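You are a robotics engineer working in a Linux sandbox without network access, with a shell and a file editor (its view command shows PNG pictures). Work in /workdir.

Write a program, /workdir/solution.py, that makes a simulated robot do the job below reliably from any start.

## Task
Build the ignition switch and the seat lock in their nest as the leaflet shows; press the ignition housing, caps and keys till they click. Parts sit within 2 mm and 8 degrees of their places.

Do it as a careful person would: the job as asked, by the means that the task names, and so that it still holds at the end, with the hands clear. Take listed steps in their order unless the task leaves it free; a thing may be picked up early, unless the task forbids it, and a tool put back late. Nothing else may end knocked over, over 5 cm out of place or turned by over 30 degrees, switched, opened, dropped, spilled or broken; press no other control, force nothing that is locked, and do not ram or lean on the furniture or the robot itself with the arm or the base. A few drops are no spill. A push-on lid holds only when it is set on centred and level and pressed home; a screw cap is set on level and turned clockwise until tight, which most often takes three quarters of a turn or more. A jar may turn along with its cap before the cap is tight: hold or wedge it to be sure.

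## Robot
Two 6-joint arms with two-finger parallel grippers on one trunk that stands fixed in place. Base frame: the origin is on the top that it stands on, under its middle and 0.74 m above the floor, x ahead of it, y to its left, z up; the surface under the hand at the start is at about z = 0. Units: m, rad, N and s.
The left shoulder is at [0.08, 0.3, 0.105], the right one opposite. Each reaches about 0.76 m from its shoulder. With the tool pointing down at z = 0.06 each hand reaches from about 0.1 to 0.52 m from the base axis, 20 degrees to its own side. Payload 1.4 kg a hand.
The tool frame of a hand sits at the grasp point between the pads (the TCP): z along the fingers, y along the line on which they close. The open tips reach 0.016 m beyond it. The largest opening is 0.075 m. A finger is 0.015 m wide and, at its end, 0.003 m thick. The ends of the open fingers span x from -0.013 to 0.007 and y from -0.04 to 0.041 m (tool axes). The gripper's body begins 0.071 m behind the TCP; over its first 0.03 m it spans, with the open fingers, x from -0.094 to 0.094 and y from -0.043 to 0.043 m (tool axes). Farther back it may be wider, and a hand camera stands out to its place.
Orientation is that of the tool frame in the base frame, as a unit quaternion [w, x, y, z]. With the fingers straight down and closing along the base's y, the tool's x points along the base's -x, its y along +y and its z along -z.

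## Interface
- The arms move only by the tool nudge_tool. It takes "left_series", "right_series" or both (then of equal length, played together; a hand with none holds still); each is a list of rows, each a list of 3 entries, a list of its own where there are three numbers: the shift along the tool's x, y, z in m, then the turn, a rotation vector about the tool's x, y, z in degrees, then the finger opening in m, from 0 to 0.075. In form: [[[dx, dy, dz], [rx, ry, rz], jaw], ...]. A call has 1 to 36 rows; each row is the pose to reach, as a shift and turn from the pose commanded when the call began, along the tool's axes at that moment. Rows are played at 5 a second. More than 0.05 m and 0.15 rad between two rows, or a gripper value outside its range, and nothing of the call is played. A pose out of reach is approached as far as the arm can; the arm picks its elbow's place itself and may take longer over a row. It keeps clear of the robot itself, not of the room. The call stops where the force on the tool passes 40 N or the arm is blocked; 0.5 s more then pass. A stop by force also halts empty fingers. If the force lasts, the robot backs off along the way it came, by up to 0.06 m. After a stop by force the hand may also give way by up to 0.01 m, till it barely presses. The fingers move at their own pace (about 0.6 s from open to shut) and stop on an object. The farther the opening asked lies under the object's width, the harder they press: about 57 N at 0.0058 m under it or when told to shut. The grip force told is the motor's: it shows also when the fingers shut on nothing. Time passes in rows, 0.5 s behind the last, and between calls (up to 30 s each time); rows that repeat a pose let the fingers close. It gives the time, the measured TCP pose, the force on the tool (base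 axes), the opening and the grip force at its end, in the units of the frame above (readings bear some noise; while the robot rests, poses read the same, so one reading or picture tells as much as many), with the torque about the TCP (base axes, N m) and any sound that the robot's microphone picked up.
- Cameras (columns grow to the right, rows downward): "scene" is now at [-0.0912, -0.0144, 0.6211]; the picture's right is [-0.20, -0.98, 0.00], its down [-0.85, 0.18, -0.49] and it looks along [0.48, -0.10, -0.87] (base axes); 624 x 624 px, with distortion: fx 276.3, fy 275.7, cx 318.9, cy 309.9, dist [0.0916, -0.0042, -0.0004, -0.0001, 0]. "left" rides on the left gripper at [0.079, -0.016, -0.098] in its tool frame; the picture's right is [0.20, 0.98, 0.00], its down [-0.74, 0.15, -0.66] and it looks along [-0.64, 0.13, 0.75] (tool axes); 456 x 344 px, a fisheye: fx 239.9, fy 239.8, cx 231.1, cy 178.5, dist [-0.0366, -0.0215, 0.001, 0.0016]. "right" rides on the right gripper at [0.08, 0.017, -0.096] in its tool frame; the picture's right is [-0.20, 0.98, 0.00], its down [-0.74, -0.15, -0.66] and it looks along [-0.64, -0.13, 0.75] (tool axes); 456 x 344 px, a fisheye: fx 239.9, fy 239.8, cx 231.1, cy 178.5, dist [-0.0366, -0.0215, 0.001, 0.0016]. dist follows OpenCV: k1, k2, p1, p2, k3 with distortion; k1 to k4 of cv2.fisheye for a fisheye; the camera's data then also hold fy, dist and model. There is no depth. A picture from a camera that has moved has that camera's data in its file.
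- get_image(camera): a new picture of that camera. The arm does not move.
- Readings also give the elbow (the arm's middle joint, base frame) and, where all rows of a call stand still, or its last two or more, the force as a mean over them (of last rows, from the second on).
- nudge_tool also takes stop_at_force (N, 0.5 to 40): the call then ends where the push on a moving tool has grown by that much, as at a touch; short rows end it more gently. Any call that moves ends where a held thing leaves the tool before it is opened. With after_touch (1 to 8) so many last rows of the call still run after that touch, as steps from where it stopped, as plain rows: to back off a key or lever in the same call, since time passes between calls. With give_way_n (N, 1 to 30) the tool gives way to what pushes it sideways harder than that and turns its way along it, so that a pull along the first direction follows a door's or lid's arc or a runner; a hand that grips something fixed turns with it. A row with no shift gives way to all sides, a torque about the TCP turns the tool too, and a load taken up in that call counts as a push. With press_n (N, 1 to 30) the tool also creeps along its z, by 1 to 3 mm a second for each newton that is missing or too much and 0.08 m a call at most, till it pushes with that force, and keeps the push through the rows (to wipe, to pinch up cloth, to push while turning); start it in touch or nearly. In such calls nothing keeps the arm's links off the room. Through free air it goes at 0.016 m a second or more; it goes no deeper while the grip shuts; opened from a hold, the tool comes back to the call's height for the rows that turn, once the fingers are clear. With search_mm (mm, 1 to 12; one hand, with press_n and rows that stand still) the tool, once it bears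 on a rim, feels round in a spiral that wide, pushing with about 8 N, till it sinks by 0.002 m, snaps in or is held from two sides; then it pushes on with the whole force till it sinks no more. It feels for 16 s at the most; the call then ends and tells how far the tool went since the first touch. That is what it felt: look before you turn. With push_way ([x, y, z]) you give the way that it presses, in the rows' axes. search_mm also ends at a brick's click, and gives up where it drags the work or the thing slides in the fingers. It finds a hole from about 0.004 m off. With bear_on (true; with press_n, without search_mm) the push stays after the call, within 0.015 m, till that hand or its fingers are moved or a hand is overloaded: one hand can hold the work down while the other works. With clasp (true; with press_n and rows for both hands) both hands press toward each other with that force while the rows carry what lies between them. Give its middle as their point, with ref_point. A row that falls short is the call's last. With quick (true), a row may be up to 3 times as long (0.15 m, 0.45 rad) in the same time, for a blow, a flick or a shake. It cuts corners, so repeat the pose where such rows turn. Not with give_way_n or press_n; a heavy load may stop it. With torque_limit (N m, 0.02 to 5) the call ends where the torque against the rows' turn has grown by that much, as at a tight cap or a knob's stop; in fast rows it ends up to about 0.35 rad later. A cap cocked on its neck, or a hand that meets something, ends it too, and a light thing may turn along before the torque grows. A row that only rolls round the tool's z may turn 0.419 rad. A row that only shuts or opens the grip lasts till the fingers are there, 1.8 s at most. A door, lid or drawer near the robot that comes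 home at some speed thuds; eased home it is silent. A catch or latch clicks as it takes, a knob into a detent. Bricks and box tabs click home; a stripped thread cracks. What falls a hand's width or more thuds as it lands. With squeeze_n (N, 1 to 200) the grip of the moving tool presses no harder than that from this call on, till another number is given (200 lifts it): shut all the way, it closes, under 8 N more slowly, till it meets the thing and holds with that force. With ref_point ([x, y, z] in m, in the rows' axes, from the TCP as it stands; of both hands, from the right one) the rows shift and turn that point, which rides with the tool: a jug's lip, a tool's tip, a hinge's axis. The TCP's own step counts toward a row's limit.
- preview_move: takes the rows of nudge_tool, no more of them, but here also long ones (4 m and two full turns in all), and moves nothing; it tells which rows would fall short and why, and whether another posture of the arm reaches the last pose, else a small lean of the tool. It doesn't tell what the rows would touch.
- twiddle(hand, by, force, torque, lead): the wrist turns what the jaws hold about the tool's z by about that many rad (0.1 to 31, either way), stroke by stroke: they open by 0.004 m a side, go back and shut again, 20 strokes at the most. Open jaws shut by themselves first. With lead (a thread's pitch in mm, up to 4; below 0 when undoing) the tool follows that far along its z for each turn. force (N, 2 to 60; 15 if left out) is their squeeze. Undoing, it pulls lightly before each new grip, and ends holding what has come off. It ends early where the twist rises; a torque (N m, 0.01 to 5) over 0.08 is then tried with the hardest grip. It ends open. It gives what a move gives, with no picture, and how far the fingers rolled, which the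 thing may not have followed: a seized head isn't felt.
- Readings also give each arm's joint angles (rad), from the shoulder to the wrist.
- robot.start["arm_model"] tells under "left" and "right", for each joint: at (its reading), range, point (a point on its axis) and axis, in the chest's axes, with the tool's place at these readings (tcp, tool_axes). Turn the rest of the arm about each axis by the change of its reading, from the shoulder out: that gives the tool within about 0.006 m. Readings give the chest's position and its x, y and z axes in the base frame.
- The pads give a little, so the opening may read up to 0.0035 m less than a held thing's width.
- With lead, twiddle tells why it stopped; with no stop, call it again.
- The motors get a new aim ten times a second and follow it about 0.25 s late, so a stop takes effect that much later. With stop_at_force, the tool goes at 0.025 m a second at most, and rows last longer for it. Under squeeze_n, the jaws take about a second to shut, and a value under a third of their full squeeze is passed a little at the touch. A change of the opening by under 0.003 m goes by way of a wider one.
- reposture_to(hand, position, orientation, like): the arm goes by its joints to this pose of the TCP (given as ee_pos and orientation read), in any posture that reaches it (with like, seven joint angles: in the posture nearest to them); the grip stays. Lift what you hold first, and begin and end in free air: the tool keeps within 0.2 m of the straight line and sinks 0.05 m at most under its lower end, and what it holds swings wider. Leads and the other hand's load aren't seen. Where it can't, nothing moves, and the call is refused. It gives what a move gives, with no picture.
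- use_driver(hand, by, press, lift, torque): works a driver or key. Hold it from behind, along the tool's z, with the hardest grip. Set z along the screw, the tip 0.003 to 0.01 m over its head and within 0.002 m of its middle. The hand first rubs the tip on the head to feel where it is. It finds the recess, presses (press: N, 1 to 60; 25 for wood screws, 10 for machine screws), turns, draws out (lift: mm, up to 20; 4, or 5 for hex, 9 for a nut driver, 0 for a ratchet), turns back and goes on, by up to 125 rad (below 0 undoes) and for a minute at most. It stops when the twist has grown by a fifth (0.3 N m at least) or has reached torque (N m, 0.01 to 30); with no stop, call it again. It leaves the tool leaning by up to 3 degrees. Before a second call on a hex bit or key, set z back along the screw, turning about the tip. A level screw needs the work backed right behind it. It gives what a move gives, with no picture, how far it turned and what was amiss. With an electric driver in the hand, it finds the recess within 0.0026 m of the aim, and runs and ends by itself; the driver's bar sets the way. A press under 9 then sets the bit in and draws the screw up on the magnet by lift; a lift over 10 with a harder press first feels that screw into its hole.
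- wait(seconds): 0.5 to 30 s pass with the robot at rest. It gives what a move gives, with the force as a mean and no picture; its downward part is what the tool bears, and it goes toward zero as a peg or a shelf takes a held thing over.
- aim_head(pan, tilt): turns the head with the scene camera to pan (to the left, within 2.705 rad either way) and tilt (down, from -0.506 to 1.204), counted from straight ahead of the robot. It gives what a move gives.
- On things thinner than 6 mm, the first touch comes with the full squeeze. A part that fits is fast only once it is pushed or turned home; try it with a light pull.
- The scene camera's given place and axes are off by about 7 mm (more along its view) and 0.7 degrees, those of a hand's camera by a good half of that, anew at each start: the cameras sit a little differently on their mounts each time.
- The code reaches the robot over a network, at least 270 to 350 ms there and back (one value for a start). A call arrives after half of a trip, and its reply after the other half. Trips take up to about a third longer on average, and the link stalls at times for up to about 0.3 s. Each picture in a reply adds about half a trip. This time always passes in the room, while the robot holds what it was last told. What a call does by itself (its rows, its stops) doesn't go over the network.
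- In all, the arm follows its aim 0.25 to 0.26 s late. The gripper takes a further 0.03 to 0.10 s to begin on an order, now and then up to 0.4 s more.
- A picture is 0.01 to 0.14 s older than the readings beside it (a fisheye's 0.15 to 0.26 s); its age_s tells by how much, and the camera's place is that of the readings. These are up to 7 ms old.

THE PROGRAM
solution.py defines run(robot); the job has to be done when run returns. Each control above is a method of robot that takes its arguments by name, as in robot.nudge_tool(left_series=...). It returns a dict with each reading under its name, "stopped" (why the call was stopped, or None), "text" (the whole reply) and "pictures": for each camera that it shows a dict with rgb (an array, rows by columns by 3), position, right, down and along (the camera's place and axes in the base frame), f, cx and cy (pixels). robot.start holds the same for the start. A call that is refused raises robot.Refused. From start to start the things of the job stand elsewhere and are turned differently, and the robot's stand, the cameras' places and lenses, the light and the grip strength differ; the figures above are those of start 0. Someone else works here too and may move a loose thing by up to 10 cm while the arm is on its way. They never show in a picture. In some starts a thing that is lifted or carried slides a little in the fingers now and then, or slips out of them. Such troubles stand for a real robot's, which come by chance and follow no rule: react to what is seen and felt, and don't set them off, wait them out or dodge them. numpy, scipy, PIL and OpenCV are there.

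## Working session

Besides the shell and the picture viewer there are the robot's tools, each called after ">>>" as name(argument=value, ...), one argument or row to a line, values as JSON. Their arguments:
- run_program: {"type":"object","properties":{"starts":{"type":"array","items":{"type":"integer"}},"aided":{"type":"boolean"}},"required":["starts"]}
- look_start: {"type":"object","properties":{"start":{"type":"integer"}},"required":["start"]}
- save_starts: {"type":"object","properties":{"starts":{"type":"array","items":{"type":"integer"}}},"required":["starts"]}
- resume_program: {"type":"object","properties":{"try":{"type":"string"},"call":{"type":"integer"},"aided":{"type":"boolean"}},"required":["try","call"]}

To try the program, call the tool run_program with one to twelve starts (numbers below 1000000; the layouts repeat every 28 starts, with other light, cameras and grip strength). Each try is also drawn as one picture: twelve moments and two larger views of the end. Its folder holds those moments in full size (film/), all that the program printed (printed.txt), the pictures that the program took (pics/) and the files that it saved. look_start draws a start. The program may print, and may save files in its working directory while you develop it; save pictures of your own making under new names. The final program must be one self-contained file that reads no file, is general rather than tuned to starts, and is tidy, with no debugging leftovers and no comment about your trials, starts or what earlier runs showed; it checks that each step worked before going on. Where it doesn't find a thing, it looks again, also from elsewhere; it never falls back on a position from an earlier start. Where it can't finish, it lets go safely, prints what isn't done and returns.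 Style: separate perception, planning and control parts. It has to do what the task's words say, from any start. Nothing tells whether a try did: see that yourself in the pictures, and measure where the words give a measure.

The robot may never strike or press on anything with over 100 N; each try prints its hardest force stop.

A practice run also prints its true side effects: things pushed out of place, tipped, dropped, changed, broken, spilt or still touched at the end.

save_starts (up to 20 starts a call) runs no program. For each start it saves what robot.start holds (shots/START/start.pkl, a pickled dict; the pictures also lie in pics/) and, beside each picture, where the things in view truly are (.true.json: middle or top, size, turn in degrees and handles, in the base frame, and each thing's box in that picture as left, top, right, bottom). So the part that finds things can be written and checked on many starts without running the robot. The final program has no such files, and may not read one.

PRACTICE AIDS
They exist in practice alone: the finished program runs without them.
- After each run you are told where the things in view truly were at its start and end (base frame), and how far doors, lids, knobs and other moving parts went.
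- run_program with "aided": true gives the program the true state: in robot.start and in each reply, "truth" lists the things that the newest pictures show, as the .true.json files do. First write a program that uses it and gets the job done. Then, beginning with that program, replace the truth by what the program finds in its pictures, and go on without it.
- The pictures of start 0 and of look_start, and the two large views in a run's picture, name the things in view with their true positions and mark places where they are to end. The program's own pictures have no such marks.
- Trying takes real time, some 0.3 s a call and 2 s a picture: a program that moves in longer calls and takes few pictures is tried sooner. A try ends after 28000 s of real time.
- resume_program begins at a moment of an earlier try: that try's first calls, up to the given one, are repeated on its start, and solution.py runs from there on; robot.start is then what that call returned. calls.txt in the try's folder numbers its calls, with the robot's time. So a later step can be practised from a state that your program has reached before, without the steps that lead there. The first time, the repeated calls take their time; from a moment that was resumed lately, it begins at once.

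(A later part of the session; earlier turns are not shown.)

```bash
cd /workdir; cat src/h_planning.py
```

```text
# ======================================================================== planning: the job

# A part is free of what it goes into when it is depth above its home.
Step = namedtuple("Step", "name kind home depth clicks")
IGNITION, SEAT = 32 * MM, -42 * MM
STEPS = [
    Step("contact block", "contact block", shift(0, IGNITION, 6 * MM), 6 * MM, False),
    Step("ignition housing", "ignition housing", shift(0, IGNITION, 20 * MM), 11 * MM, True),
    Step("seat lock housing", "seat housing", shift(0, SEAT, 6 * MM), 6 * MM, False),
    Step("ignition barrel", "barrel", shift(0, IGNITION, 23 * MM), 26 * MM, False),
    Step("seat lock barrel", "barrel", shift(0, SEAT, 9 * MM), 26 * MM, False),
    Step("black cap", "black cap", shift(0, IGNITION, 43 * MM), 12 * MM, True),
    Step("silver cap", "silver cap", shift(0, SEAT, 30 * MM), 11 * MM, True),
    Step("ignition key", "key", shift(0, IGNITION, 30 * MM), 28 * MM, True),
    Step("seat lock key", "key", shift(0, SEAT, 16 * MM), 28 * MM, True),
]
# The steps that put a part into or onto one that sits loose in the nest.
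BEDS = {"ignition housing": STEPS[0], "seat lock barrel": STEPS[2], "silver cap": STEPS[2]}


def ways_in(step):
    """Poses of a part on its way down into its home."""
    return [shift(z=height) @ step.home @ roll for height in np.arange(0, step.depth, 4 * MM) for roll in rolls_of(step.kind)]


def is_home(step, pose):
    """Whether a part that does not click is home at this pose."""
    height = pose[2, 3] - step.home[2, 3]
    askew = abs(wrap(heading(pose[:, 0]), 2 * np.pi / SYMMETRY[step.kind]))
    centred = flat_distance(pose, step.home) < 3 * MM and tilt_of(pose) < 6 * DEG
    return centred and not step.clicks and height < (2.8 if askew < 6 * DEG else 1.2) * MM


HOVER = 45 * MM     # the hand comes down on a part, and leaves it, from this height
SLACK = 12 * MM     # the fingers then stand so much wider than the part


def downward(point, azimuth, lean):
    """A tool pose that points down at the point, leaning so that it looks along the azimuth."""
    return frame(origin=point) @ turn(Z, azimuth) @ turn(Y, np.pi - lean)


def lean_of(tools):
    return np.arctan2(-tools[..., 2, 0], -tools[..., 2, 2])


def low_camera(tools):
    """The cost of leaning so that the hand's camera looks flat along the table."""
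    return 1.2 * np.maximum(-tools[:, 2, 0], 0)


# ======================================================================== planning: grips

# The pads close on a part over this width, in these directions (degrees), round a point (x, 0, z) of it.
# Only the first z is for a part that stands.
Hold = namedtuple("Hold", "width azimuths x zs")
ALL_ROUND = range(0, 360, 15)
HOLDS = {
    "contact block": [Hold(39, (90, 270), -4.5, (11.5, 5)), Hold(30, ALL_ROUND, 0, (11.5, 5))],
    "ignition housing": [Hold(28, ALL_ROUND, 0, (13.5, 17, 7))],
    "seat housing": [Hold(22, ALL_ROUND, 0, (19, 22, 4))],
    "barrel": [Hold(15, ALL_ROUND, 0, (29,))],
    "black cap": [Hold(28, ALL_ROUND, 0, (9, 5))],
    "silver cap": [Hold(24, ALL_ROUND, 0, (9, 5))],
    "key": [Hold(6, (0, 180), 0, (40,)), Hold(22, (90, 270), 0, (39.5,))],
}

# Tool poses in the part's frame, before the fingers close and after, each with a cost.
Grips = namedtuple("Grips", "width reaches poses costs")


@cache
def finger_points(opening):
    """Points on the fingers' ends, and on their shanks."""
    solids = finger_shape(opening).solids
    return (np.vstack([solid.skin(4 * MM) for solid in solids[2::3]]),
            np.vstack([solid.skin(10 * MM) for solid in solids[0::3] + solids[1::3]]))


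@cache
def grips_for(kind, upright):
    """All ways to hold a part.

    A fallen one is also taken from the side, and with the very tips.  One that stands
    may be taken with the hand canted, so that the pads tip it into line as they close.
    """
    leans = range(-50, 51, 10) if upright else range(-180, 180, 10)
    overlaps = (4, 2, 0, -2) if not upright else (4, 1.5) if kind == "barrel" else (4,)
    found = []
    for hold in HOLDS[kind]:
        width, ways = hold.width * MM, []
        tips = finger_points(width + 1.5 * MM)[0]
        cants = (0, -4.5 / hold.width, 4.5 / hold.width) if upright and kind != "key" else (0,)
        for azimuth, lean, overlap, z in product(hold.azimuths, leans, overlaps, hold.zs[:1 if upright else None]):
            if hold is HOLDS["key"][1]:     # only the fingers' leading corners meet the bow's thin edges
                z -= np.clip(20 * np.cos(lean * DEG), -5, 5)
            middle = downward(np.array([hold.x, 0, z]) * MM, azimuth * DEG, lean * DEG)
            back = shift(-MM, 0, (overlap - 16) * MM)
            if not SHAPES[kind].contains(apply(middle @ back @ shift(z=1.5 * MM), tips)).any():
                cost = 0.2 * (1 + upright) * (4 - overlap) + 0.5 * (hold is not HOLDS[kind][0]) + 0.5 * (z != hold.zs[0])
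                ways += [(middle @ turn(X, cant) @ back, middle @ back, cost + 3 * bool(cant)) for cant in cants]
        found.append(Grips(width, *map(np.array, zip(*ways))))
    return found


# A part in a hand: its width and the fingers' opening on it; its pose in the tool's frame, as taken and as last seen;
# and the view that shows it as taken.
Load = namedtuple("Load", "arm kind width opening taken held view", defaults=[None])


# ======================================================================== planning: room to move

class Terrain(Grid):
    """The height of whatever stands at a place or near it."""

    MARGINS = (2, 6, 12, 24)    # in cells

    def __init__(self, hulls, edges):
        super().__init__(MM)
        height = np.ones(self.size, np.float32)
        self.fill(height, np.array(list(product((-1, edges[1, 0]), edges[:, 1]))), 0)
        for hull in sorted(hulls, key=lambda hull: hull[:, 2].max()):
            self.fill(height, hull, hull[:, 2].max())
        self.heights = {}
        for before, margin in zip((0, *self.MARGINS), self.MARGINS):
            self.heights[margin] = height = cv2.dilate(height, self.disc(2 * MM), iterations=(margin - before) // 2)

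    def room(self, poses, points, margin, floor=0.0):
        """For each pose, by how much the points clear all that lies within the margin below them."""
        rooms = [np.zeros(0)]
        for first in range(0, len(poses), 200):
            some = poses[first:first + 200].astype(np.float32)
            world = some[:, :3, :3] @ points.T.astype(np.float32) + some[:, :3, 3:]
            rows, columns = (np.clip((world[:, k] - self.low[k]) / self.cell + 0.5, 0, self.size[k] - 1).astype(int)
                             for k in range(2))
            rooms.append((world[:, 2] - np.maximum(self.heights[margin][rows, columns], floor)).min(1))
        return np.concatenate(rooms)


def cheapest_way(nodes, entries, exits, hazard):
    """The way from the first node to the second, each joined only to its own few; and its worst hazard."""
    lengths = np.linalg.norm(nodes[:, None] - nodes, axis=2) + 1e-6
    joined = np.argsort(np.argsort(lengths, axis=1), axis=1) < (8 if len(nodes) > 25 else 25)
    joined[np.ix_(entries, exits)] = True
    first, second = np.nonzero(np.triu(joined | joined.T, 1)[2:]) + np.array([[2], [0]])
    counts = (lengths[first, second] / 0.04).astype(int) + 2
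    hazards = hazard(np.vstack([np.linspace(*edge) for edge in zip(nodes[first], nodes[second], counts)]))
    costs, worst = np.zeros((2, *lengths.shape))
    for a, b, along in zip(first, second, np.split(hazards, np.cumsum(counts))):
        costs[a, b], worst[a, b] = lengths[a, b] * (1 + along.mean()), along.max()
    costs[0, entries], costs[1, exits] = lengths[0, entries], lengths[1, exits]
    before, way = dijkstra(costs, directed=False, indices=1, return_predecessors=True)[1], [0]
    while way[-1] != 1:
        way.append(before[way[-1]])
    return list(nodes[way]), (worst + worst.T)[way[:-1], way[1:]].max()


class Planner:
    """Weighs poses and ways for the tools among the things on the bench."""

    BODY = np.vstack([solid.skin(18 * MM) for solid in SHAPES["gripper"].solids])
    CRAMPED = 2.5   # the cost of a posture so tight that the arm may refuse it
    BARRED = 1000   # the hazard of a collision

    def __init__(self, bench, arms, shunned=(), but=None, caution=1.0):
        self.bench, self.arms, self.shunned, self.caution = bench, arms, shunned, caution
        plates = [hull for hull in mounting(bench.calibration) if hull[:, 2].max() < 0.12]
        self.terrain = Terrain(bench.hulls(but) + plates, bench.edges)

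    def free_spots(self):
        """Spots on the mat with room all round."""
        spots = np.array(list(product(np.arange(-0.2, 0.16, 0.05), np.arange(-0.35, 0.36, 0.05))))
        poses, ring = np.array([shift(*spot) for spot in spots]), Cone(None, 0, 1, 35).corners
        return spots[self.terrain.room(poses, ring, 24) >= 0]

    def crowding(self, arm, joints, opening):
        """The cost of postures that bring an arm close to the robot, to the bench's sides, or to where it was stopped."""
        rods = [rod for other in self.arms if other is not arm for rod in other.chain.rods(other.rest)]
        sideways = apply(arm.calibration.footing(arm.hand), np.array(arm.chain.places(joints)[2:5]))[..., 1]
        right, left = self.bench.edges[:, 1]
        gap = np.minimum(arm.chain.clearance(joints, opening, rods),
                         np.minimum(left - sideways, sideways - right).min(0) - 75 * MM)
        cost = sum((np.maximum(least * MM - gap, 0) / (scale * MM)) ** 2 for least, scale in ((35, 12), (8, 2)))
        return cost + sum(3 * np.exp(-((joints - stop) ** 2).sum(-1) / 0.04) for stop in arm.stops)

    def strain(self, arm, poses, opening, margin):
        """The joint angles for tool poses, and how awkward they are; endlessly so out of reach."""
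        joints = arm.calibration.joints_for(poses, arm.stance)
        leeway = np.minimum(joints - arm.chain.low, arm.chain.high - joints).min(-1)
        elbow, roll = joints[..., 2], joints[..., 5]
        strain = 0.15 * roll ** 2 + np.maximum(0.9 - elbow, 0) + 3 * np.maximum(0.2 - leeway, 0)
        able = (leeway > margin) & (elbow > 0.42)
        strain[able] += self.crowding(arm, joints[able], opening)
        return joints, np.where(able & (strain < 6 * self.CRAMPED), strain, np.inf)

    def effort(self, arm, poses, width, lift=HOVER, travel=0.0, slack=SLACK):
        """The cost of coming down to each tool pose with the fingers round a width; endless where that cannot be."""
        joints, cost = self.strain(arm, poses, width + slack, 0.05 * self.caution)
        if lift:
            lifted = self.strain(arm, shift(z=lift) @ poses, width + slack, 0.025 * self.caution)[1]
            cost = np.maximum(cost, lifted - 1)
        cost += 3 * np.abs(1 + poses[:, 2, 2]) ** 0.75 + 20 * poses[:, 2, 1] ** 2 + low_camera(poses)
        able = np.flatnonzero(np.isfinite(cost))
        cost[able] += travel * np.minimum(np.linalg.norm(joints[able] - arm.stance.joints, axis=1), 0.5)
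        for pose in self.shunned:
            unlike = ((poses[able] - pose)[:, :3] / (0.5, 0.5, 0.5, 0.03)) ** 2
            cost[able] += 2 * np.exp(-unlike.sum((1, 2)))
        tips, shanks = finger_points(width + slack)
        tips = np.vstack([tips, finger_points(width)[0]])
        for points, margin, least, price in ((tips, 2, 0.5 * MM, np.inf), (shanks, 6, 3 * MM, np.inf),
                                             (self.BODY, 12, 4 * MM, np.inf), (tips, 6, 0.5 * MM, 0.5),
                                             (self.BODY, 24, 10 * MM, 1)):
            able = np.flatnonzero(np.isfinite(cost))
            cost[able[self.terrain.room(poses[able], points, margin) < least - 2 * MM * (1 - self.caution)]] += price
        return cost

    def snagging(self, poses, width):
        """The cost of closing the fingers so little above another thing that they may catch it too."""
        tips = finger_points(width)[0]
        room, height = self.terrain.room(poses, tips, 2), (poses[:, 2, :3] @ tips.T).min(1) + poses[:, 2, 3]
        return np.clip(3 - room / MM, 0, 3) * (room < height - 15 * MM)

    def first_possible(self, arm, poses):
        """The first of the poses that the open hand can take, or None."""
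        cost = self.effort(arm, np.array(poses), WIDE_OPEN - SLACK, lift=0)
        return next((pose for pose, price in zip(poses, cost) if price < 2 * self.CRAMPED), None)

    def rest_pose(self, arm):
        """Drawn in, and turned as far outward as there is room."""
        side = 1 if arm.hand == "left" else -1
        poses = [shift(*arm.foot[:2]) @ turn(Z, side * angle * DEG) @ downward((radius, 0, 0.12), 0, 0)
                 for angle in range(50, -31, -10) for radius in (0.2, 0.22)]
        roomy = self.terrain.room(np.array(poses), self.BODY, 24) > 0
        return self.first_possible(arm, [pose for pose, fine in zip(poses, roomy) if fine] + poses)

    def calibration_poses(self, arm):
        """Poses that show the nest with all of the arm's joints at various angles."""
        outward = turn(Z, heading(-arm.foot))
        for azimuth, height, lean, tip in ((0, 110, 8, 0), (40, 85, 0, 5), (-40, 85, 0, -5), (0, 70, -5, 0), (0, 90, 20, 0)):
            pose = self.first_possible(arm, [
                outward @ downward(np.array([ahead, 0, height]) * MM, azimuth * DEG, lean * DEG) @ turn(X, tip * DEG)
                for ahead in range(20, -130, -10)])
            if pose is not None:
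                yield pose

    def poses_round(self, spot):
        """An arm, and poses high over a spot from which its camera sees it from several sides."""
        options = []
        for arm in self.arms:
            outward = shift(*spot) @ turn(Z, heading(spot - arm.foot[:2]))
            poses = [self.first_possible(arm, [outward @ turn(Y, -lean * DEG) @ downward(Z * 0.11, side * angle * DEG, 0)
                                               for angle in (100, 80, 60) for lean in (-8, 0, 10, 20, 30, 40)])
                     for side in (-1, 0, 1)]
            options.append((arm, [pose for pose in poses if pose is not None]))
        return max(options, key=lambda option: len(option[1]) - 0.5 * option[0].resting)

    def viewpoint(self, spot):
        """The arm, if there is one, and the pose from which a hand camera best shows a spot."""
        poses = np.array([downward((*spot, 0), azimuth * DEG, lean * DEG) @ shift(x=aside, z=-back)
                          for azimuth in ALL_ROUND for lean in range(-30, 41, 10)
                          for aside, back in ((0.03, 0.075), (0.04, 0.1), (0.09, 0.11), (-0.03, 0.12))])
        best = np.inf, None, None
        for arm in self.arms:
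            eyes = (poses @ arm.calibration.mount(arm.hand))[:, :3, 3]
            cost = self.effort(arm, poses, WIDE_OPEN - SLACK, lift=0, travel=0.5)
            cost[self.terrain.room(poses, finger_points(WIDE_OPEN)[0], 24, 35 * MM) < 10 * MM] = np.inf
            sights = np.tile(np.eye(4), (len(poses), 1, 1))
            sights[:, :3, 2], sights[:, :2, 3] = eyes - (*spot, 0), spot
            cost += 2 * (self.terrain.room(sights, np.outer(np.linspace(0.1, 0.7, 20), Z), 12) < 0)
            cost += 15 * np.linalg.norm(sights[:, :3, 2], axis=1)
            if cost.min() < best[0]:
                best = cost.min(), arm, poses[cost.argmin()]
        return best[1:]

    def shove(self, part):
        """The arm, if there is one, and two poses between which its shut fingers push a part toward the open."""
        corners, centre = apply(part.pose, part.body.shape.corners), apply(part.pose, part.body.shape.centre)
        own, fingers = Terrain(hulls_of([part.body]), self.bench.edges), np.vstack(finger_points(0))
        best = np.inf, None, None, None
        for angle in ALL_ROUND:
            steps = np.array([frame(origin=apply(turn(Z, angle * DEG), X * length * MM)) for length in range(0, 48, 2)])
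            snags = self.terrain.room(steps, corners, 2) < -2 * MM
            if snags[8:].any():
                continue
            hemmed = sum(self.terrain.room(steps[-3:], corners, margin)[0] < -2 * MM for margin in Terrain.MARGINS)
            for azimuth, lean in product(range(angle, angle + 360, 90), (-15, 0, 20, 40)):
                tool = downward(centre, azimuth * DEG, lean * DEG) @ shift(-MM, 0, -16 * MM)
                backs = np.linalg.inv(steps) @ shift(z=centre[2] - MM - apply(tool, fingers)[:, 2].min()) @ tool
                clear = backs[own.room(backs, fingers, 2) > 0]
                if len(clear) and self.terrain.room(steps @ clear[0], fingers, 2).min() > 0.5 * MM:
                    ends = steps[[0, -1]] @ clear[0]
                    for arm in self.arms:
                        cost = self.effort(arm, ends, 0, slack=0).max() + hemmed + 0.3 * (snags.sum() - len(clear))
                        best = (cost, arm, *ends) if cost < best[0] else best
        return best[1:]

    def raised(self, arm, pose, opening):
        """Joint angles for the pose raised to several heights, leaning outward where it has to."""
        axis, found = unit(np.cross(pose[:3, 3] - arm.foot, Z)), []
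        for height in np.unique(np.maximum((0.07, 0.09, 0.11, 0.13, 0.16), pose[2, 3])):
            point = np.append(pose[:2, 3], height)
            poses = np.array([frame(rotation(axis * lean * DEG) @ pose[:3, :3], point) for lean in range(0, 40, 4)])
            joints, strain = self.strain(arm, poses, opening, 0.02)
            best = np.argmin(np.maximum(strain, self.CRAMPED))
            found += [joints[best]] * bool(np.isfinite(strain[best]))
        return found

    def hazard(self, arm, opening, load, joints):
        """For many sets of joint angles, how close the arm comes to things and to the robot."""
        low = [*finger_points(round(opening, 3)), *([apply(load.held, SHAPES[load.kind].corners)] if load else [])]
        room = partial(self.terrain.room, arm.poses_at(joints))
        near = sum(price * ((room(np.vstack(low), margin, 35 * MM) < over) | (room(self.BODY, margin) < over))
                   for margin, over, price in ((2, 3 * MM, self.BARRED), (12, 8 * MM, 30), (24, 15 * MM, 3)))
        return near + self.crowding(arm, joints, opening) ** 2

    def strewn(self, arm, start, end, count):
        """Postures round the way between two sets of joint angles, with the hand pointing down."""
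        random = np.random.default_rng(len(self.shunned))
        shares = random.uniform(size=(count, 3)).repeat([1, 3, 2], axis=1)
        joints = start + shares * (end - start) + random.normal(0, 0.25, shares.shape)
        joints = np.clip(joints, arm.chain.low + 0.05, arm.chain.high - 0.05)
        return joints[(arm.chain.pose(joints)[:, 2, 2] < -0.7) & (joints[:, 2] > 0.42)]

    def path(self, arm, goal, opening, load=None):
        """Rows of joint angles to a tool pose: up, across with room to spare, and down.  None if all ways are barred."""
        here, end = arm.stance.joints, arm.joints_for(goal)
        if flat_distance(arm.pose, goal) < 15 * MM and np.linalg.norm(end - here) < 0.3:
            return arm.rows([here, end])
        hazard = partial(self.hazard, arm, opening, load)
        ups, downs = self.raised(arm, arm.pose, opening) or [here], self.raised(arm, goal, opening) or [end]
        entries, exits = np.split(2 + np.arange(len(ups) + len(downs)), [len(ups)])
        unavoidable = max(hazard(np.array(ups)).min(), hazard(np.array(downs)).min())
        for count in (0, 150, 500):
            extra = self.strewn(arm, ups[0], downs[0], count)
            extra = extra[hazard(extra) < 3]
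            for _ in range(2 if count else 1):      # the second round cuts corners
                way, worst = cheapest_way(np.vstack([here, end, ups, downs, extra]), entries, exits, hazard)
                extra = np.linspace(way[1:-2], way[2:-1], 3, endpoint=False).reshape(-1, 6)[1:]
            if worst < unavoidable + 6:
                break
        return arm.rows(way) if worst < self.BARRED or hazard(np.array(ups)).min() >= self.BARRED else None


# ======================================================================== planning: a part's way home

# Where a part may be let go: in the nest, or on the mat for a new grip.
Place = namedtuple("Place", "pose depth in_nest cost")
Move = namedtuple("Move", "cost arm grips index place")


class Route:
    """Chooses the arm, the grip and the place for a part; by way of the mat if no grip does for both ends."""

    REGRIP = 4              # the cost of letting a part go and taking it anew
    LEANS = (42, 48, 33)    # how far the hand may lean, in degrees, as it sets a part down on the mat
    NONE = Move(np.inf, None, None, None, None)

    def __init__(self, planner, step):
        self.planner, self.step, self.shape = planner, step, SHAPES[step.kind]

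    def takes(self, pose, travel=0.0):
        """For each arm, the grips on a part at this pose with their costs."""
        takes = []
        for arm, grips in product(self.planner.arms, grips_for(self.step.kind, tilt_of(pose) < 8 * DEG)):
            tools, costs = pose @ grips.reaches, np.full(len(grips.poses), np.inf)
            fair = (tools[:, 2, 2] < -0.6) & (np.abs(grips.poses[:, :3, 1] @ pose[2, :3]) < 0.45)
            costs[fair] = grips.costs[fair] + self.planner.effort(arm, tools[fair], grips.width, travel=travel)
            costs[fair] += self.planner.snagging(tools[fair], grips.width)
            takes.append((arm, grips._replace(costs=costs)))
        return takes

    # ---- straight home

    def homes(self):
        """What does not click may drop the last bit by itself; a barrel can be turned in its bore with a second grip."""
        _, kind, home, depth, clicks = self.step
        period = 360 // SYMMETRY[kind]
        shorts, angles = ((3, 7, 11, 15), ALL_ROUND) if kind == "barrel" else ((0, 2, 4), range(0, 360, period))
        return [Place(shift(z=short * MM) @ home @ turn(Z, angle * DEG), depth - short * MM, True,
                      short * (0.1 if kind == "barrel" else 0.8) + self.REGRIP * (angle % period > 0))
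                for short in shorts[:1 if clicks else None] for angle in angles]

    def soft_wrist(self, tools):
        """The cost of pressing with a hand that leans so far that its wrist gives way.  A fallen key leaves no choice."""
        free = 55 if self.step.kind == "key" else 30
        return 18 * self.step.clicks * np.maximum(np.abs(lean_of(tools)) - free * DEG, 0)

    def direct(self, takes, best=NONE):
        """The cheapest move home, unless there is a better move already."""
        for place, (arm, grips) in product(sorted(self.homes(), key=lambda place: place.cost), takes):
            hopeful = np.flatnonzero(grips.costs + place.cost < best.cost)
            if len(hopeful):
                tools = place.pose @ grips.poses[hopeful]
                costs = grips.costs[hopeful] + place.cost + low_camera(tools) + self.soft_wrist(tools)
                costs += self.planner.effort(arm, tools, grips.width, place.depth + 14 * MM)
                if costs.min() < best.cost:
                    best = Move(costs.min(), arm, grips, hopeful[costs.argmin()], place)
        return best

    # ---- by way of the mat

    def setting(self, grips):
        """For grips: the fewest quarter turns from upright at which each sets the part down, and the lean for that."""
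        sides = lean_of(grips)
        quarters = np.digitize(np.abs(sides), (75 * DEG, 145 * DEG) if self.step.kind != "key" else (0,))
        return quarters, sides - np.copysign(quarters * np.pi / 2, sides)

    def toppling(self, quarters, shortfall):
        """The cost of letting a part go while it is short of its attitude by an angle."""
        slender = self.step.kind == "barrel"
        return (shortfall / np.where((quarters == 1) | slender, 8 * DEG, 20 * DEG)) ** 2 + 6 * slender * (quarters != 1)

    def detours(self, grips):
        """For each grip, a cautious guess at the cost of the whole way home by way of the mat."""
        quarters, leans = self.setting(grips.poses)
        shortfall = np.maximum(np.abs(leans) - self.LEANS[0] * DEG, 0)
        return grips.costs + self.toppling(quarters, shortfall) + 3 * self.REGRIP * (1 + quarters)

    def onward(self, pose):
        """What it costs to bring a part home from this pose."""
        takes = self.takes(pose)
        return self.direct(takes, self.NONE._replace(cost=min(self.detours(grips).min() for _, grips in takes))).cost

    def promising(self, takes):
        """A few grips, unlike each other, for a detour."""
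        ranked = sorted(((cost, arm, grips, index) for arm, grips in takes
                         for index, cost in enumerate(self.detours(grips)) if np.isfinite(cost)), key=lambda each: each[0])
        chosen = []
        for _, arm, grips, index in ranked:
            if len(chosen) < 6 and all(np.abs(grips.poses[index] - other.poses[k]).max() > 0.5 for _, other, k in chosen):
                chosen.append((arm, grips, index))
        return chosen

    def stopovers(self, arm, grips, index, spots):
        """A few good places for a grip on the mat, each with the pose in which the part will settle there."""
        grip, ways = grips.poses[index], []
        quarters, wanted = self.setting(grip)
        for lean, azimuth in product({np.clip(wanted, -most * DEG, most * DEG) for most in self.LEANS}, range(0, 360, 30)):
            let_go, settled = (resting(self.shape, frame((downward(X, azimuth * DEG, angle) @ inverse(grip))[:3, :3]), (0, 0))
                               for angle in (lean, wanted))
            cost = self.REGRIP + self.toppling(quarters, wanted - lean)
            ways += [(Place(shift(*spot) @ let_go, 0, False, cost), shift(*spot) @ settled) for spot in spots]
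        costs = self.planner.effort(arm, np.array([place.pose for place, _ in ways]) @ grip, grips.width, 14 * MM)
        costs += [place.cost for place, _ in ways]
        ranked = np.argsort(costs + np.random.default_rng(0).uniform(0, 1.5, len(costs)))
        return [(ways[k][0]._replace(cost=costs[k]), ways[k][1]) for k in ranked[:6] if np.isfinite(costs[k])]

    def detour(self, takes, best=NONE):
        """The cheapest move to the mat, unless there is a better move already."""
        spots = self.planner.free_spots()
        for arm, grips, index in self.promising(takes):
            least = 2 + self.REGRIP * self.setting(grips.poses[index])[0]
            for place, settled in self.stopovers(arm, grips, index, spots):
                cost = grips.costs[index] + place.cost
                if cost + least < best.cost and (cost := cost + self.onward(settled)) < best.cost:
                    best = Move(cost, arm, grips, index, place)
        return best

    # ---- the choice

    def best(self, takes):
        move = self.direct(takes)
        return move if move.cost < 2 * self.REGRIP else self.detour(takes, move)

    def pick(self, part):
        return self.best(self.takes(part.pose, travel=1.0))

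    def put(self, load, homeward):
        grip = inverse(load.held)[None]
        takes = [(load.arm, Grips(load.width, grip, grip, np.zeros(1)))]
        return (self.best(takes) if homeward else self.detour(takes)).place or self.anywhere(load)

    def anywhere(self, load):
        """A place just over the mat for a part that is held so that it cannot be set down; or None."""
        height = max(18 * MM, apply(load.held, self.shape.corners)[:, 2].max())
        tools = np.array([downward((*spot, height), azimuth * DEG, 0)
                          for spot in self.planner.free_spots() for azimuth in range(0, 360, 30)]).reshape(-1, 4, 4)
        costs = self.planner.effort(load.arm, tools, load.width)
        return Place(tools[costs.argmin()] @ load.held, 0, False, costs.min()) if np.isfinite(costs).any() else None
```

```bash
cd /workdir/src; for f in e_kinematics.py f_survey.py g_bench.py; do awk -v f=$f '{l[NR]=$0} END{for(i=1;i<=NR;i++) if(length(l[i])>120){print "--"f" "i; print l[i-1]; print l[i]; print l[i+1]}}' $f; done
```

```text
--e_kinematics.py 33
        self.points = apply(chest, np.array(model["point"])[self.real])
        self.screws = [np.pad(skew(axis) @ shift(*-point)[:3], ((0, 1), (0, 0))) for axis, point in zip(self.axes, self.points)]
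        self.tool = chest @ frame(rotation(rotvec(np.array(model["tool_axes"]).T)), model["tcp"])
--e_kinematics.py 84
        middle = (self.low + self.high) / 2
        return middle + wrap(self.rest + np.stack([first, second, third, total - second - third, fifth, sixth], -1) - middle)

--e_kinematics.py 100
    def clearance(self, joints, opening, rods):
        """How far the arm stays from itself, the head's pole, the feet and other rods, for many sets of joint angles."""
        _, _, elbow, wrist, pivot, hand = self.places(joints)
--e_kinematics.py 102
        _, _, elbow, wrist, pivot, hand = self.places(joints)
        middles = (self.BALLS[:, :3] * MM + np.outer(self.BALLS[:, 4], Y) * opening) * (1, np.sign(self.points[0, 1]), 1)
        middles = np.insert(middles, 3, 1, axis=1) @ np.swapaxes(self.pose(joints)[:, :3], 1, 2)
--e_kinematics.py 120
        parts = hulls_of([Body(SHAPES["gripper"], pose), Body(finger_shape(WIDE_OPEN), pose)])
        return [grown([a, b], (radius + margin) * MM) for a, b, radius in links] + [grown(hull, margin * MM) for hull in parts]

--f_survey.py 99
        cream = blur((free & (self.hue > 0.27) & (self.hue < 0.55)).astype(np.float32), 15 * MM / self.cell)
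        matches = [best_match(self.view, SHAPES[name], [shift(*spot) @ turn(Z, yaw * DEG) for yaw in range(-30, 31, 10)],
                              reach=20, across=40) for spot in self.peaks(cream, 60 * MM, 0.25)[:8]]
--g_bench.py 120
    angles = heading(apply(inverse(pose), view.eye)) + np.linspace(-0.6, 0.6, 5)
    rings = np.array([[(radius * np.cos(a), radius * np.sin(a), z) for a in angles] for radius, z in ((7.5, 31), (6.2, 20))])
    collar, shank = sample(view.tones, view.pixels(apply(pose, rings * MM)))[..., 1].mean(1)
--g_bench.py 373
        fitters = [Fitter(Patch(view, corners, 5 * step, step, view.fingers), bodies) for view in views]
        matches = sorted((fit_jointly(fitters, shape, match.pose, 4) for match in matches), key=partial(merit, shape, bodies))
        matches = [max((fit_jointly(fitters, shape, match.pose @ roll, 0) for roll in rolls_of(kind)), key=score_of)
--g_bench.py 397
        match, likeness = refine_starts(views, kind, starts, bodies)
        least = 0.4 if any(is_mirroring(view, kind, match.pose) for view in views) else 0.8 if kind == "barrel" else 0.55
        if likeness > least and room_for(shape, match.pose, bodies) and is_borne(shape, match.pose, bodies):
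--g_bench.py 406
class Part:
    """A loose thing with its match for each kind: in the open, or hemmed in, perhaps by a fixture that is a landmark."""

--g_bench.py 590
        self.cartons = overview.cartons()
        for name, looks, slots in (("barrel stand", "barrel stand", []), ("key holder", "full key holder", self.KEY_SLOTS)):
            pose = None if name in self.fixtures else self.find_fixture(overview, looks, self.hulls())
--g_bench.py 619
        return (np.linalg.norm(view.eye - room.pose[:3, 3]) < 0.3 and view.shows(room.pose[:3, 3], 50) and
                Patch(view, apply(room.pose, room.shape.corners), 0, 2, view.fingers + self.bodies()).valid.mean() > 0.85)

--g_bench.py 630
        part = Part(matches)
        self.spots = [other for other in self.spots if other is not spot and np.linalg.norm(other - part.spot) > 30 * MM]
        self.parts.append(part)
--g_bench.py 636
    def confirm_end(self, view, part):
        """Whether a part has its top where it was thought to be; a fallen cap that has not is noted the other way round."""
        if part.kind not in self.dropped.intersection(CAPS):
--g_bench.py 669
    def pinpoint(self, view, part):
        """Refines a part's pose from close by; whether it is as it was thought to be.  It is forgotten if it is gone."""
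        kind, others = part.kind, self.near(part.pose, but=part)
--g_bench.py 718
        if fit.likeness > 0.45:
            covariance = 4 * np.linalg.inv(fit.information + 1e3 * np.eye(6)) + np.diag(spreads(.3, .3, .3, .2, .2, .2) ** 2)
            self.calibration.add_sighting(view.stance, None, inverse(view.pose) @ fit.pose, covariance)
--g_bench.py 737
            return False
        covariance = 4 * np.linalg.inv(fit.information + 100 * np.eye(6)) + np.diag(spreads(.05, .05, .05, .03, .03, .03) ** 2)
        self.calibration.add_sighting(view.stance, number, inverse(view.pose) @ fit.pose, covariance)
--g_bench.py 769
        narrower = view.opening < load.opening - MM
        if not narrower and stays_put(load.view, view, Body(shape, load.view.tool @ load.taken), load.view.fingers * (not key)):
            return load._replace(held=inverse(view.tool) @ steady.pose if moved < 2 else load.taken)
```

```bash
cd /workdir/src; sed -n '1,405p' g_bench.py
```

```text
# ======================================================================== perception: the parts

STOCK = {"contact block": 1, "ignition housing": 1, "seat housing": 1, "barrel": 2,
         "black cap": 1, "silver cap": 1, "key": 2}
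CAPS = ("black cap", "silver cap")
TURNED = ("barrel", *CAPS)      # their outlines do not show how they are turned
ROUND = 24
SYMMETRY = {"contact block": 1, "ignition housing": 2, "seat housing": 1, "barrel": 2,
            "black cap": ROUND, "silver cap": ROUND, "key": 2}
PADS = shift(z=12 * MM)     # where the fingers' pads bear on a part, in the tool's frame
SHANK, COLLAR = Shape([Cone(GREASED, 2, 18, 7.5)]), Shape([Cone(BLUE, 27.5, 34.5, 8.5)])    # a barrel's, with a margin


def spreads(*numbers):
    """Three shifts in millimetres and three turns in degrees."""
    return np.array(numbers) * np.repeat([MM, DEG], 3)


def lowest(shape, pose):
    return apply(pose, shape.corners)[:, 2].min()


def resting(shape, attitude, spot):
    """The pose in which the shape rests on the mat in this attitude, its middle over the spot."""
    pose = attitude @ shift(*-shape.middle)
    return shift(*spot, -lowest(shape, pose)) @ pose


def rolls_of(kind):
    """The turns about a part's own axis that look different."""
    return [turn(Z, angle * DEG) for angle in range(0, 1 if kind in TURNED else 360 // SYMMETRY[kind], 30)]


@cache
def lying(kind):
    """The attitudes, apart from their headings, in which a part lies firmly on its side."""
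    shape, order = SHAPES[kind], ROUND if kind in TURNED else SYMMETRY[kind]
    planes, centre = ConvexHull(shape.corners).equations, shape.centre
    heights = -planes @ np.append(centre, 1)
    feet = centre + planes[:, :3] * heights[:, None]
    firm = ((feet @ planes[:, :3].T + planes[:, 3]).max(1) < 0.02 * MM) & (np.abs(planes[:, 2]) < 0.9)
    firm &= heights < heights[firm].min() + (9 if kind == "key" else 4) * MM
    found = []
    for k in sorted(np.flatnonzero(firm), key=heights.__getitem__):
        tilt, roll = np.arccos(-planes[k, 2]), -heading(planes[k])
        if all(np.hypot(tilt - a, wrap(roll - b, 2 * np.pi / order)) > 20 * DEG for a, b in found):
            found.append((tilt, roll))
    return [turn(Y, tilt) @ turn(Z, roll) for tilt, roll in found]


def attitudes(kind, fallen):
    """The ways in which a part may rest: for each, the part at all its headings."""
    ways = [rolls_of(kind)] if kind != "key" else []
    if fallen:
        ways += [[turn(Z, angle * DEG) @ attitude for angle in range(0, 360, 20)] for attitude in lying(kind)]
        if kind != "key":
            ways.append([roll @ turn(X, np.pi) for roll in rolls_of(kind)])
    return ways


def along_ray(view, shape, pose, height=0.0):
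    """The pose moved toward the camera or away, till the shape's lowest point is at this height."""
    ray = apply(pose, shape.middle) - view.eye
    return frame(origin=ray * (height - lowest(shape, pose)) / min(ray[2], -1e-3)) @ pose


@cache
def uppers(kind):
    """The directions in a part that may point straight up while it rests on the mat."""
    rolls = np.linspace(0, 2 * np.pi, 180 if kind in TURNED else SYMMETRY[kind], endpoint=False)
    return np.array([Z, -Z] + [(attitude @ turn(Z, roll))[2, :3] for attitude in lying(kind) for roll in rolls])


def levelled(kind, pose):
    """The pose, tipped about the part's middle into an attitude of rest, if one is near."""
    up = pose[:3, :3] @ max(uppers(kind), key=pose[2, :3].dot)
    middle = shift(*SHAPES[kind].middle)
    return twist_about(pose @ middle, np.append(np.zeros(3), np.cross(up, Z) * (up[2] > 0.9))) @ inverse(middle)


def covariance_about(pivot, spread, pose):
    """The covariance, in a pose's own axes, of shifts along the pivot's axes and turns about them."""
    carry = adjoint(inverse(pose) @ pivot)
    return carry * spread ** 2 @ carry.T


def keyway(view, pose):
    """The shift and the turn within a barrel's face that bring its dark slot to where it is seen, or None."""
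    cell, top = 0.3 * MM, SHAPES["barrel"].high
    if unit(apply(inverse(pose), view.eye) - top)[2] < 0.3:
        return None
    x, y = np.mgrid[-30:31, -30:31] * cell
    face = np.log(sample(view.rgb.mean(2), view.pixels(apply(pose, np.dstack([x, y, 0 * x + top[2]])))) + 8)
    x, y = x[12:-12, 12:-12], y[12:-12, 12:-12]
    disc = (np.hypot(x, y) < 5.3 * MM).astype(np.float32)
    best = Match(0.7, None)
    for angle in np.arange(-90, 90, 1.5) * DEG:
        along, across = x * np.cos(angle) + y * np.sin(angle), y * np.cos(angle) - x * np.sin(angle)
        slot = np.clip((np.abs(along) - 4 * MM) / (1.5 * MM), -0.5, 0.5) - 0.5
        slot *= 0.5 - np.clip((np.abs(across) - 1.1 * MM) / (1.5 * MM), -0.5, 0.5)
        scores = cv2.matchTemplate(face, slot.astype(np.float32), cv2.TM_CCOEFF_NORMED, mask=disc)
        _, score, _, where = cv2.minMaxLoc(np.nan_to_num(scores, posinf=0))
        if score > best.score:
            best = Match(score, shift(*(np.array(where[::-1]) - 12) * cell) @ turn(Z, angle))
    return best.pose


def is_grazing(view, pose):
    """Whether the view is too flat to tell how far away a thing rests."""
    return unit(view.eye - pose[:3, 3])[2] < 0.6


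def is_mirroring(view, kind, pose):
    """Whether this is a part that mirrors the room, which no model shows.  A barrel is known by its blue collar."""
    if kind != "barrel":
        return kind == "silver cap"
    angles = heading(apply(inverse(pose), view.eye)) + np.linspace(-0.6, 0.6, 5)
    rings = np.array([[(radius * np.cos(a), radius * np.sin(a), z) for a in angles] for radius, z in ((7.5, 31), (6.2, 20))])
    collar, shank = sample(view.tones, view.pixels(apply(pose, rings * MM)))[..., 1].mean(1)
    return collar < min(shank, 0) - 0.2


def fit_part(view, kind, pose, pivot, spread, hiding, backdrop=(), start=None, across=(40, 80)):
    """The fit of a part that may be shifted along the pivot's axes, and turned about them, by the spread."""
    shape = SHAPES[kind]

    def fit(pose, start, across):
        covariance = covariance_about(pivot, spread, pose)
        if kind in TURNED:
            covariance[5] = covariance[:, 5] = 0
            covariance[5, 5] = 1e-8
        ray = shape.middle - apply(inverse(pose), view.eye)
        misfit = covariance_about(shift(*shape.middle), spreads(0, 0, 0, 1.5, 1.5, 1), np.eye(4))
        misfit[:3, :3] += np.outer(ray, ray) * 0.012 ** 2
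        return fit_pose(view, shape, pose, covariance, hiding, backdrop, start, across, misfit)

    first = fit(pose, start, across)
    slot = keyway(view, first.pose) if kind == "barrel" else None
    return first if slot is None else fit(pose @ frame(slot[:3, :3]), first.pose @ slot, across[-1:])


def judge_among(view, bodies, hiding, backdrop=()):
    """A fitter on whose patch the gains of all these bodies can be compared."""
    step = max(0.7, view.size_of(bodies[0]) / 50)
    return Fitter(Patch(view, np.vstack(hulls_of(bodies)), 6 * step, step, hiding), backdrop)


def best_turned(view, kind, pose, hiding, backdrop=(), margin=0.0):
    """The pose turned about its own axis till its tab or its ears fit best, and better by the margin.

    A lug that would face the camera has to show: where nothing does, it is behind the part.
    """
    if kind in TURNED or kind == "key":
        return pose
    shape, toward = SHAPES[kind], unit((view.eye - pose[:3, 3]) * (1, 1, 0)) * (kind == "seat housing")
    poses = [pose @ turn(Z, angle * DEG) for angle in range(0, 360 // SYMMETRY[kind], 15)]
    judge = judge_among(view, [Body(shape, each) for each in poses], hiding, backdrop)
    gains = np.array([judge.gain(shape, each) - 0.006 * toward @ each[:3, 0] for each in poses])
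    return poses[gains.argmax() * (gains.max() > gains[0] + margin)]


def upended(shape, pose):
    return pose @ shift(*shape.middle) @ turn(X, np.pi) @ shift(*-shape.middle)


def end_evidence(view, body, hiding):
    """How much better the shades within a cap's outline suit its pose than the upended one."""
    shape, pose = body
    corners, step = apply(pose, shape.corners), max(0.6, view.size_of(body) / 50)
    patch = Patch(view, corners, 3, step, hiding)
    outline = cv2.convexHull(np.int32((view.pixels(corners) - patch.low) / step + 0.5))
    inside = cv2.erode(cv2.fillConvexPoly(np.zeros_like(patch.valid), outline, 1), np.ones((7, 7))) * patch.valid > 0
    if inside.sum() < 300:
        return 0.0
    light = np.log(view.rgb.mean(2) + 8)
    seen = np.array([sample(light, patch.grid + move)[inside] for move in product((-1, 0, 1), repeat=2)]).T

    def unexplained(pose):
        face = shape.render(pose, view.eye, patch.rays)[1]
        basis = blur(np.float32(face[..., None] == np.unique(face)), 1 / step)[inside]
        return ((seen - basis @ np.linalg.lstsq(basis, seen, rcond=1e-4)[0]).var(0) / (seen.var(0) + 1e-9)).min() + 1e-3

    return np.log(unexplained(upended(shape, pose)) / unexplained(pose))


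def shank_contrast(view, pose, hiding):
    """How much there is to be seen where a barrel at this pose has its shank."""
    patch = Patch(view, apply(pose, SHANK.corners), 8, 1, [*hiding, Body(COLLAR, pose)])
    inside = (SHANK.render(pose, view.eye, patch.rays)[1] >= 0) * patch.valid
    return (np.abs(patch.detail(blur(patch.tones, 1), 4)).sum(2) * inside).sum() / (inside.sum() + 200)


def fit_on_mat(view, kind, pose, hiding, across):
    """The fit of a part that rests on the mat at about this pose."""
    shape, standing = SHAPES[kind], abs(pose[2, 2]) > 0.9
    tip = 0.5 if standing else 2 if kind in (*TURNED, "key") else 6
    spread = spreads(4, 4, 1.5, tip, tip, 15)

    def fit(pose, across):
        pose = along_ray(view, shape, levelled(kind, pose))
        return fit_part(view, kind, pose, frame(origin=apply(pose, shape.middle)), spread, hiding, across=across)

    first = fit(pose, across)
    if kind == "barrel" and not standing:       # its collar fits well whichever way its shank points
        collar = shift(*apply(first.pose, COLLAR.middle))
        other_way = collar @ turn(Z, np.pi) @ inverse(collar) @ first.pose
        if shank_contrast(view, other_way, hiding) > 1.3 * shank_contrast(view, first.pose, hiding):
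            return fit(other_way, across)
    if first.likeness < 0.4 or kind in TURNED or not standing:
        return first
    return fit(best_turned(view, kind, first.pose, hiding), across[-1:])


def stays_put(before, view, body, hiding):
    """Whether a held body shows in a view just where it did in an earlier one."""
    patch = Patch(before, apply(body.pose, body.shape.corners), 2, 1, hiding)
    patch.valid *= cv2.erode(np.float32(body.shape.render(body.pose, before.eye, patch.rays)[1] >= 0), np.ones((3, 3)))
    then, now = (blur(np.log(each.rgb + 8) @ np.float32([[1, 6], [1, 0], [1, -6]]), 0.7) for each in (before, view))

    def pattern(image, move):
        return unit(patch.detail(sample(image, patch.grid + move), 3).ravel())

    moves = np.array(list(product(range(-3, 4), range(-14, 15))))
    likeness = np.array([pattern(now, move) for move in moves]) @ pattern(then, 0)
    return likeness[np.abs(moves).max(1) <= 1].max() > max(0.4, likeness.max() - 0.03)


def classify(view, spot, candidates, hiding):
    """For each kind, how well it matches what lies at a spot on the mat, and in which pose.

    The candidates are pairs of a kind and its attitudes.
    """
    pixel = np.linalg.norm(view.eye - (*spot, 0)) / view.focal[0]
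    fits = []
    for kind, way in candidates:
        shape = SHAPES[kind]
        poses = [resting(shape, attitude, spot) for attitude in way]
        match = best_match(view, shape, poses, 25 * MM / pixel, hiding, toll=0.12)
        fits.append((kind, fit_on_mat(view, kind, match.pose, hiding, (30, 60))))
    step = max(0.7, MM / pixel)
    corners = np.vstack([apply(fit.pose, SHAPES[kind].corners) for kind, fit in fits])
    judge = Fitter(Patch(view, corners, 7 * step, step, hiding))
    matches = {}
    for kind, fit in fits:      # a kind's upright attitude comes first, and is the likelier one
        shape = SHAPES[kind]
        painted = best_match(view, shape, [fit.pose], 1.5, hiding, view.size_of(Body(shape, fit.pose)) / max(0.8, step))
        score = 0.4 * fit.likeness + 0.2 * painted.score + 0.4 * judge.gain(shape, fit.pose)
        score += (0.2 if kind == "barrel" else 0.06) * is_mirroring(view, kind, fit.pose)
        rival = matches.get(kind)
        if fit.visible > 0.4 and (rival is None or score > rival.score + 0.08 * (rival.pose[2, 2] > 0.9)):
            matches[kind] = Match(score, fit.pose)
    return matches


# ======================================================================== perception: a part fallen among other things

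class Discrepancy:
    """What a view shows round some points that the known bodies do not account for."""

    STEP = 1.4

    def __init__(self, view, points, bodies):
        self.view, self.patch = view, Patch(view, points, 0, self.STEP, view.fingers)
        patch, scene, near = self.patch, Fitter(self.patch, bodies), np.ones((5, 5))
        light = np.log(sample(blur(view.rgb, 0.7), patch.grid) + 8)
        brightness, hue = light.mean(2, keepdims=True), light[..., :1] - light[..., 2:]
        seen = np.dstack([patch.tones, brightness, hue, np.abs(patch.detail(brightness, 2))])
        usual = seen.copy()
        for face in np.unique(scene.far_face[patch.valid > 0]):
            usual[scene.far_face == face] = np.median(seen[(scene.far_face == face) & (patch.valid > 0)], axis=0)
        self.depth, self.usual = scene.far_depth, usual[..., :2]
        self.residual = patch.detail(blur(patch.tones, 0.6) - blur(self.usual, 0.85), 4)
        # Hues and sharp marks are strange; a soft shadow has neither.
        low, high = cv2.erode(usual[..., 2:], near), cv2.dilate(usual[..., 2:], near)
        off_hue = np.abs(seen[..., 3] - np.clip(seen[..., 3], low[..., 1], high[..., 1]))
        marks = seen[..., 4] - 3 * high[..., 2] - 0.5 * (high - low)[..., 0]
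        strange = np.clip(off_hue / 0.15 - 0.2, 0, 1) + np.clip(marks / 0.08, 0, 1)
        self.strange = blur(strange * patch.valid, 5) / (blur(patch.valid, 5) + 1e-3)

    def cells(self, points):
        return (self.view.pixels(points) - self.patch.low) / self.STEP

    def strangeness(self, points):
        """How strange the view is at each point of a grid; not a number where that is hidden."""
        cells = self.cells(points)
        shown = sample(self.patch.valid, cells) > 0.5
        shown &= sample(self.depth, cells) > np.linalg.norm(points - self.view.eye, axis=2)
        return np.where(shown, sample(self.strange, cells), np.nan)

    def agreement(self, shape, pose, moves, softness):
        """How much of the residual the shape would account for if moved by so many cells, and its own energy."""
        cells, slack = self.cells(apply(pose, shape.corners)), int(min(np.abs(moves).max(), 30)) + 1
        low = np.clip(cells.min(0) - 6, 0, np.subtract(self.depth.shape[::-1], 2)).astype(int)
        window = tuple(slice(a, max(b, a + 2)) for a, b in zip(low[::-1], cells.max(0).astype(int)[::-1] + 7))
        depth, face, tones = shape.render(pose, self.view.eye, self.patch.rays[window])
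        shown = (face >= 0) & (depth < self.depth[window] + 3 * MM * softness)
        expected = blur((tones - blur(self.usual[window], softness)) * shown[..., None], 0.85)
        expected -= blur(expected, 4)
        padded = cv2.copyMakeBorder(self.residual, *[slack] * 4, cv2.BORDER_CONSTANT)
        around = padded[tuple(slice(side.start, side.stop + 2 * slack) for side in window)]
        return sample(cv2.matchTemplate(around, expected, cv2.TM_CCORR), moves[None] + slack)[0], (expected ** 2).sum()


def strange_points(discrepancies, points):
    """The few points of a grid that look strangest in several views."""
    seen = np.array([each.strangeness(points) for each in discrepancies])
    count = np.isfinite(seen).sum(0)
    score = np.exp(np.nansum(np.log(seen + 0.01), axis=0) / np.maximum(count, 1)) * (count > 1) * np.sqrt(count)
    for _ in range(4):
        point = points.reshape(-1, 3)[score.argmax()]
        score[np.linalg.norm((points - point) * (1, 1, 0.5), axis=2) < 20 * MM] = 0
        yield point


def tumbled(kind, point):
    """Poses in all attitudes round a point."""
    middle = shift(*-SHAPES[kind].centre)
    return [frame(origin=point) @ turn(Z, k * 2 * np.pi / count) @ turn(Y, tilt * DEG) @ roll @ middle
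            for tilt, count in ((0, 1), (25, 6), (55, 12), (90, 16), (125, 10), (155, 6), (180, 1))
            for k in range(count) for roll in rolls_of(kind)[::2 if tilt in (0, 180) or kind == "key" else 3]]


def slid_jointly(discrepancies, shape, poses, reach):
    """The poses, each shifted by up to the reach to where it accounts best for the discrepancies; the best last."""
    shifts, point = np.mgrid[-8:9, -8:9, -12:13:2].reshape(3, -1).T * reach / 8, apply(poses[0], shape.centre)
    moves = [each.cells(point + shifts) - each.cells(point) for each in discrepancies]
    matches = []
    for pose in poses:
        shared, energy = map(sum, zip(*(each.agreement(shape, pose, move, 0.3 * reach / MM)
                                        for each, move in zip(discrepancies, moves))))
        matches.append(Match(shared.max() / np.sqrt(energy + 1), frame(origin=shifts[shared.argmax()]) @ pose))
    return sorted(matches, key=score_of)


def fit_jointly(fitters, shape, pose, rounds):
    """The nearest pose that suits all the fitters, and their credit for it."""
    damping = np.linalg.inv(covariance_about(shift(*shape.centre), spreads(3, 3, 3, 10, 10, 10), np.eye(4)))
    for _ in range(rounds):
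        matrix, vector = damping, 0
        for fitter in fitters:
            fitter.explain(shape, pose)
            more, pull = fitter.normal_equations(fitter.slopes(pose))
            matrix, vector = matrix + more, vector + pull
        pose = pose @ twist(np.linalg.solve(matrix, vector))
    return Match(sum(fitter.credit(shape, pose) for fitter in fitters), pose)


def room_for(shape, pose, bodies):
    """1 if no corner of the shape lies in the table or in one of the bodies, 0 if one lies deep in there."""
    probes = apply(pose, shape.corners) + np.vstack([np.eye(3), -np.eye(3)])[:, None] * [[[[2 * MM]]], [[[4 * MM]]]]
    sunk = [body.shape.contains(apply(inverse(body.pose), probes.reshape(-1, 3))).reshape(2, 6, -1) for body in bodies]
    return 1 - np.any([probes[..., 2] < 0, *sunk], axis=0).all(1).any(1).mean()


def is_borne(shape, pose, bodies):
    """Whether there is anything that could bear the shape at this height."""
    tops = [hull[:, 2].max() for hull in hulls_of(bodies) if flat_gap(hull, apply(pose, shape.centre)[:2]) < 20 * MM]
    return lowest(shape, pose) < max(tops, default=0) + 6 * MM


def merit(shape, bodies, match):
    return match.score * (2 + room_for(shape, match.pose, bodies))


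def refine_starts(views, kind, starts, bodies):
    """The best match that any of the starting poses leads to, and its likeness."""
    shape, matches = SHAPES[kind], [Match(0, pose) for pose in starts]
    corners = np.vstack([apply(pose, shape.corners) for pose in starts])
    for step, keep in ((1.5, 3), (1.1, 2), (0.8, 1)):
        fitters = [Fitter(Patch(view, corners, 5 * step, step, view.fingers), bodies) for view in views]
        matches = sorted((fit_jointly(fitters, shape, match.pose, 4) for match in matches), key=partial(merit, shape, bodies))
        matches = [max((fit_jointly(fitters, shape, match.pose @ roll, 0) for roll in rolls_of(kind)), key=score_of)
                   for match in matches[-keep:]]
    best = fit_jointly(fitters, shape, matches[0].pose, 4)
    return best, sum(fitter.explained for fitter in fitters) / sum(fitter.bare for fitter in fitters)


def search_round(views, kind, spot, bodies, likely):
    """The best match for a part round a spot, in the likely poses or wherever things look strange; or None."""
    offsets = np.moveaxis(np.mgrid[-102:103:3, -102:103:3, 6:76:3], 0, -1) * MM
    points, shape = offsets.reshape(len(offsets), -1, 3) + (*spot, 0), SHAPES[kind]
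    discrepancies = [Discrepancy(view, grown(points[::17, ::29].reshape(-1, 3), 25 * MM), bodies) for view in views]

    def best_of(poses, count):
        matches = sorted((slid_jointly(discrepancies, shape, [pose], 3 * MM)[0] for pose in poses), key=score_of)
        return [match.pose for match in matches[-count:]]

    groups = [best_of(likely, 4)]
    for point in strange_points(discrepancies, points):
        rough = slid_jointly(discrepancies, shape, tumbled(kind, point), 12 * MM)
        groups.append(best_of([match.pose for match in rough[-20:]], 4))
    fair = []
    for starts in filter(None, groups):
        match, likeness = refine_starts(views, kind, starts, bodies)
        least = 0.4 if any(is_mirroring(view, kind, match.pose) for view in views) else 0.8 if kind == "barrel" else 0.55
        if likeness > least and room_for(shape, match.pose, bodies) and is_borne(shape, match.pose, bodies):
            fair.append(match._replace(score=merit(shape, bodies, match) * (1.25 if starts is groups[0] else 1)))
    return max(fair, key=score_of, default=None)


# ======================================================================== perception: the bench

class Part:
```

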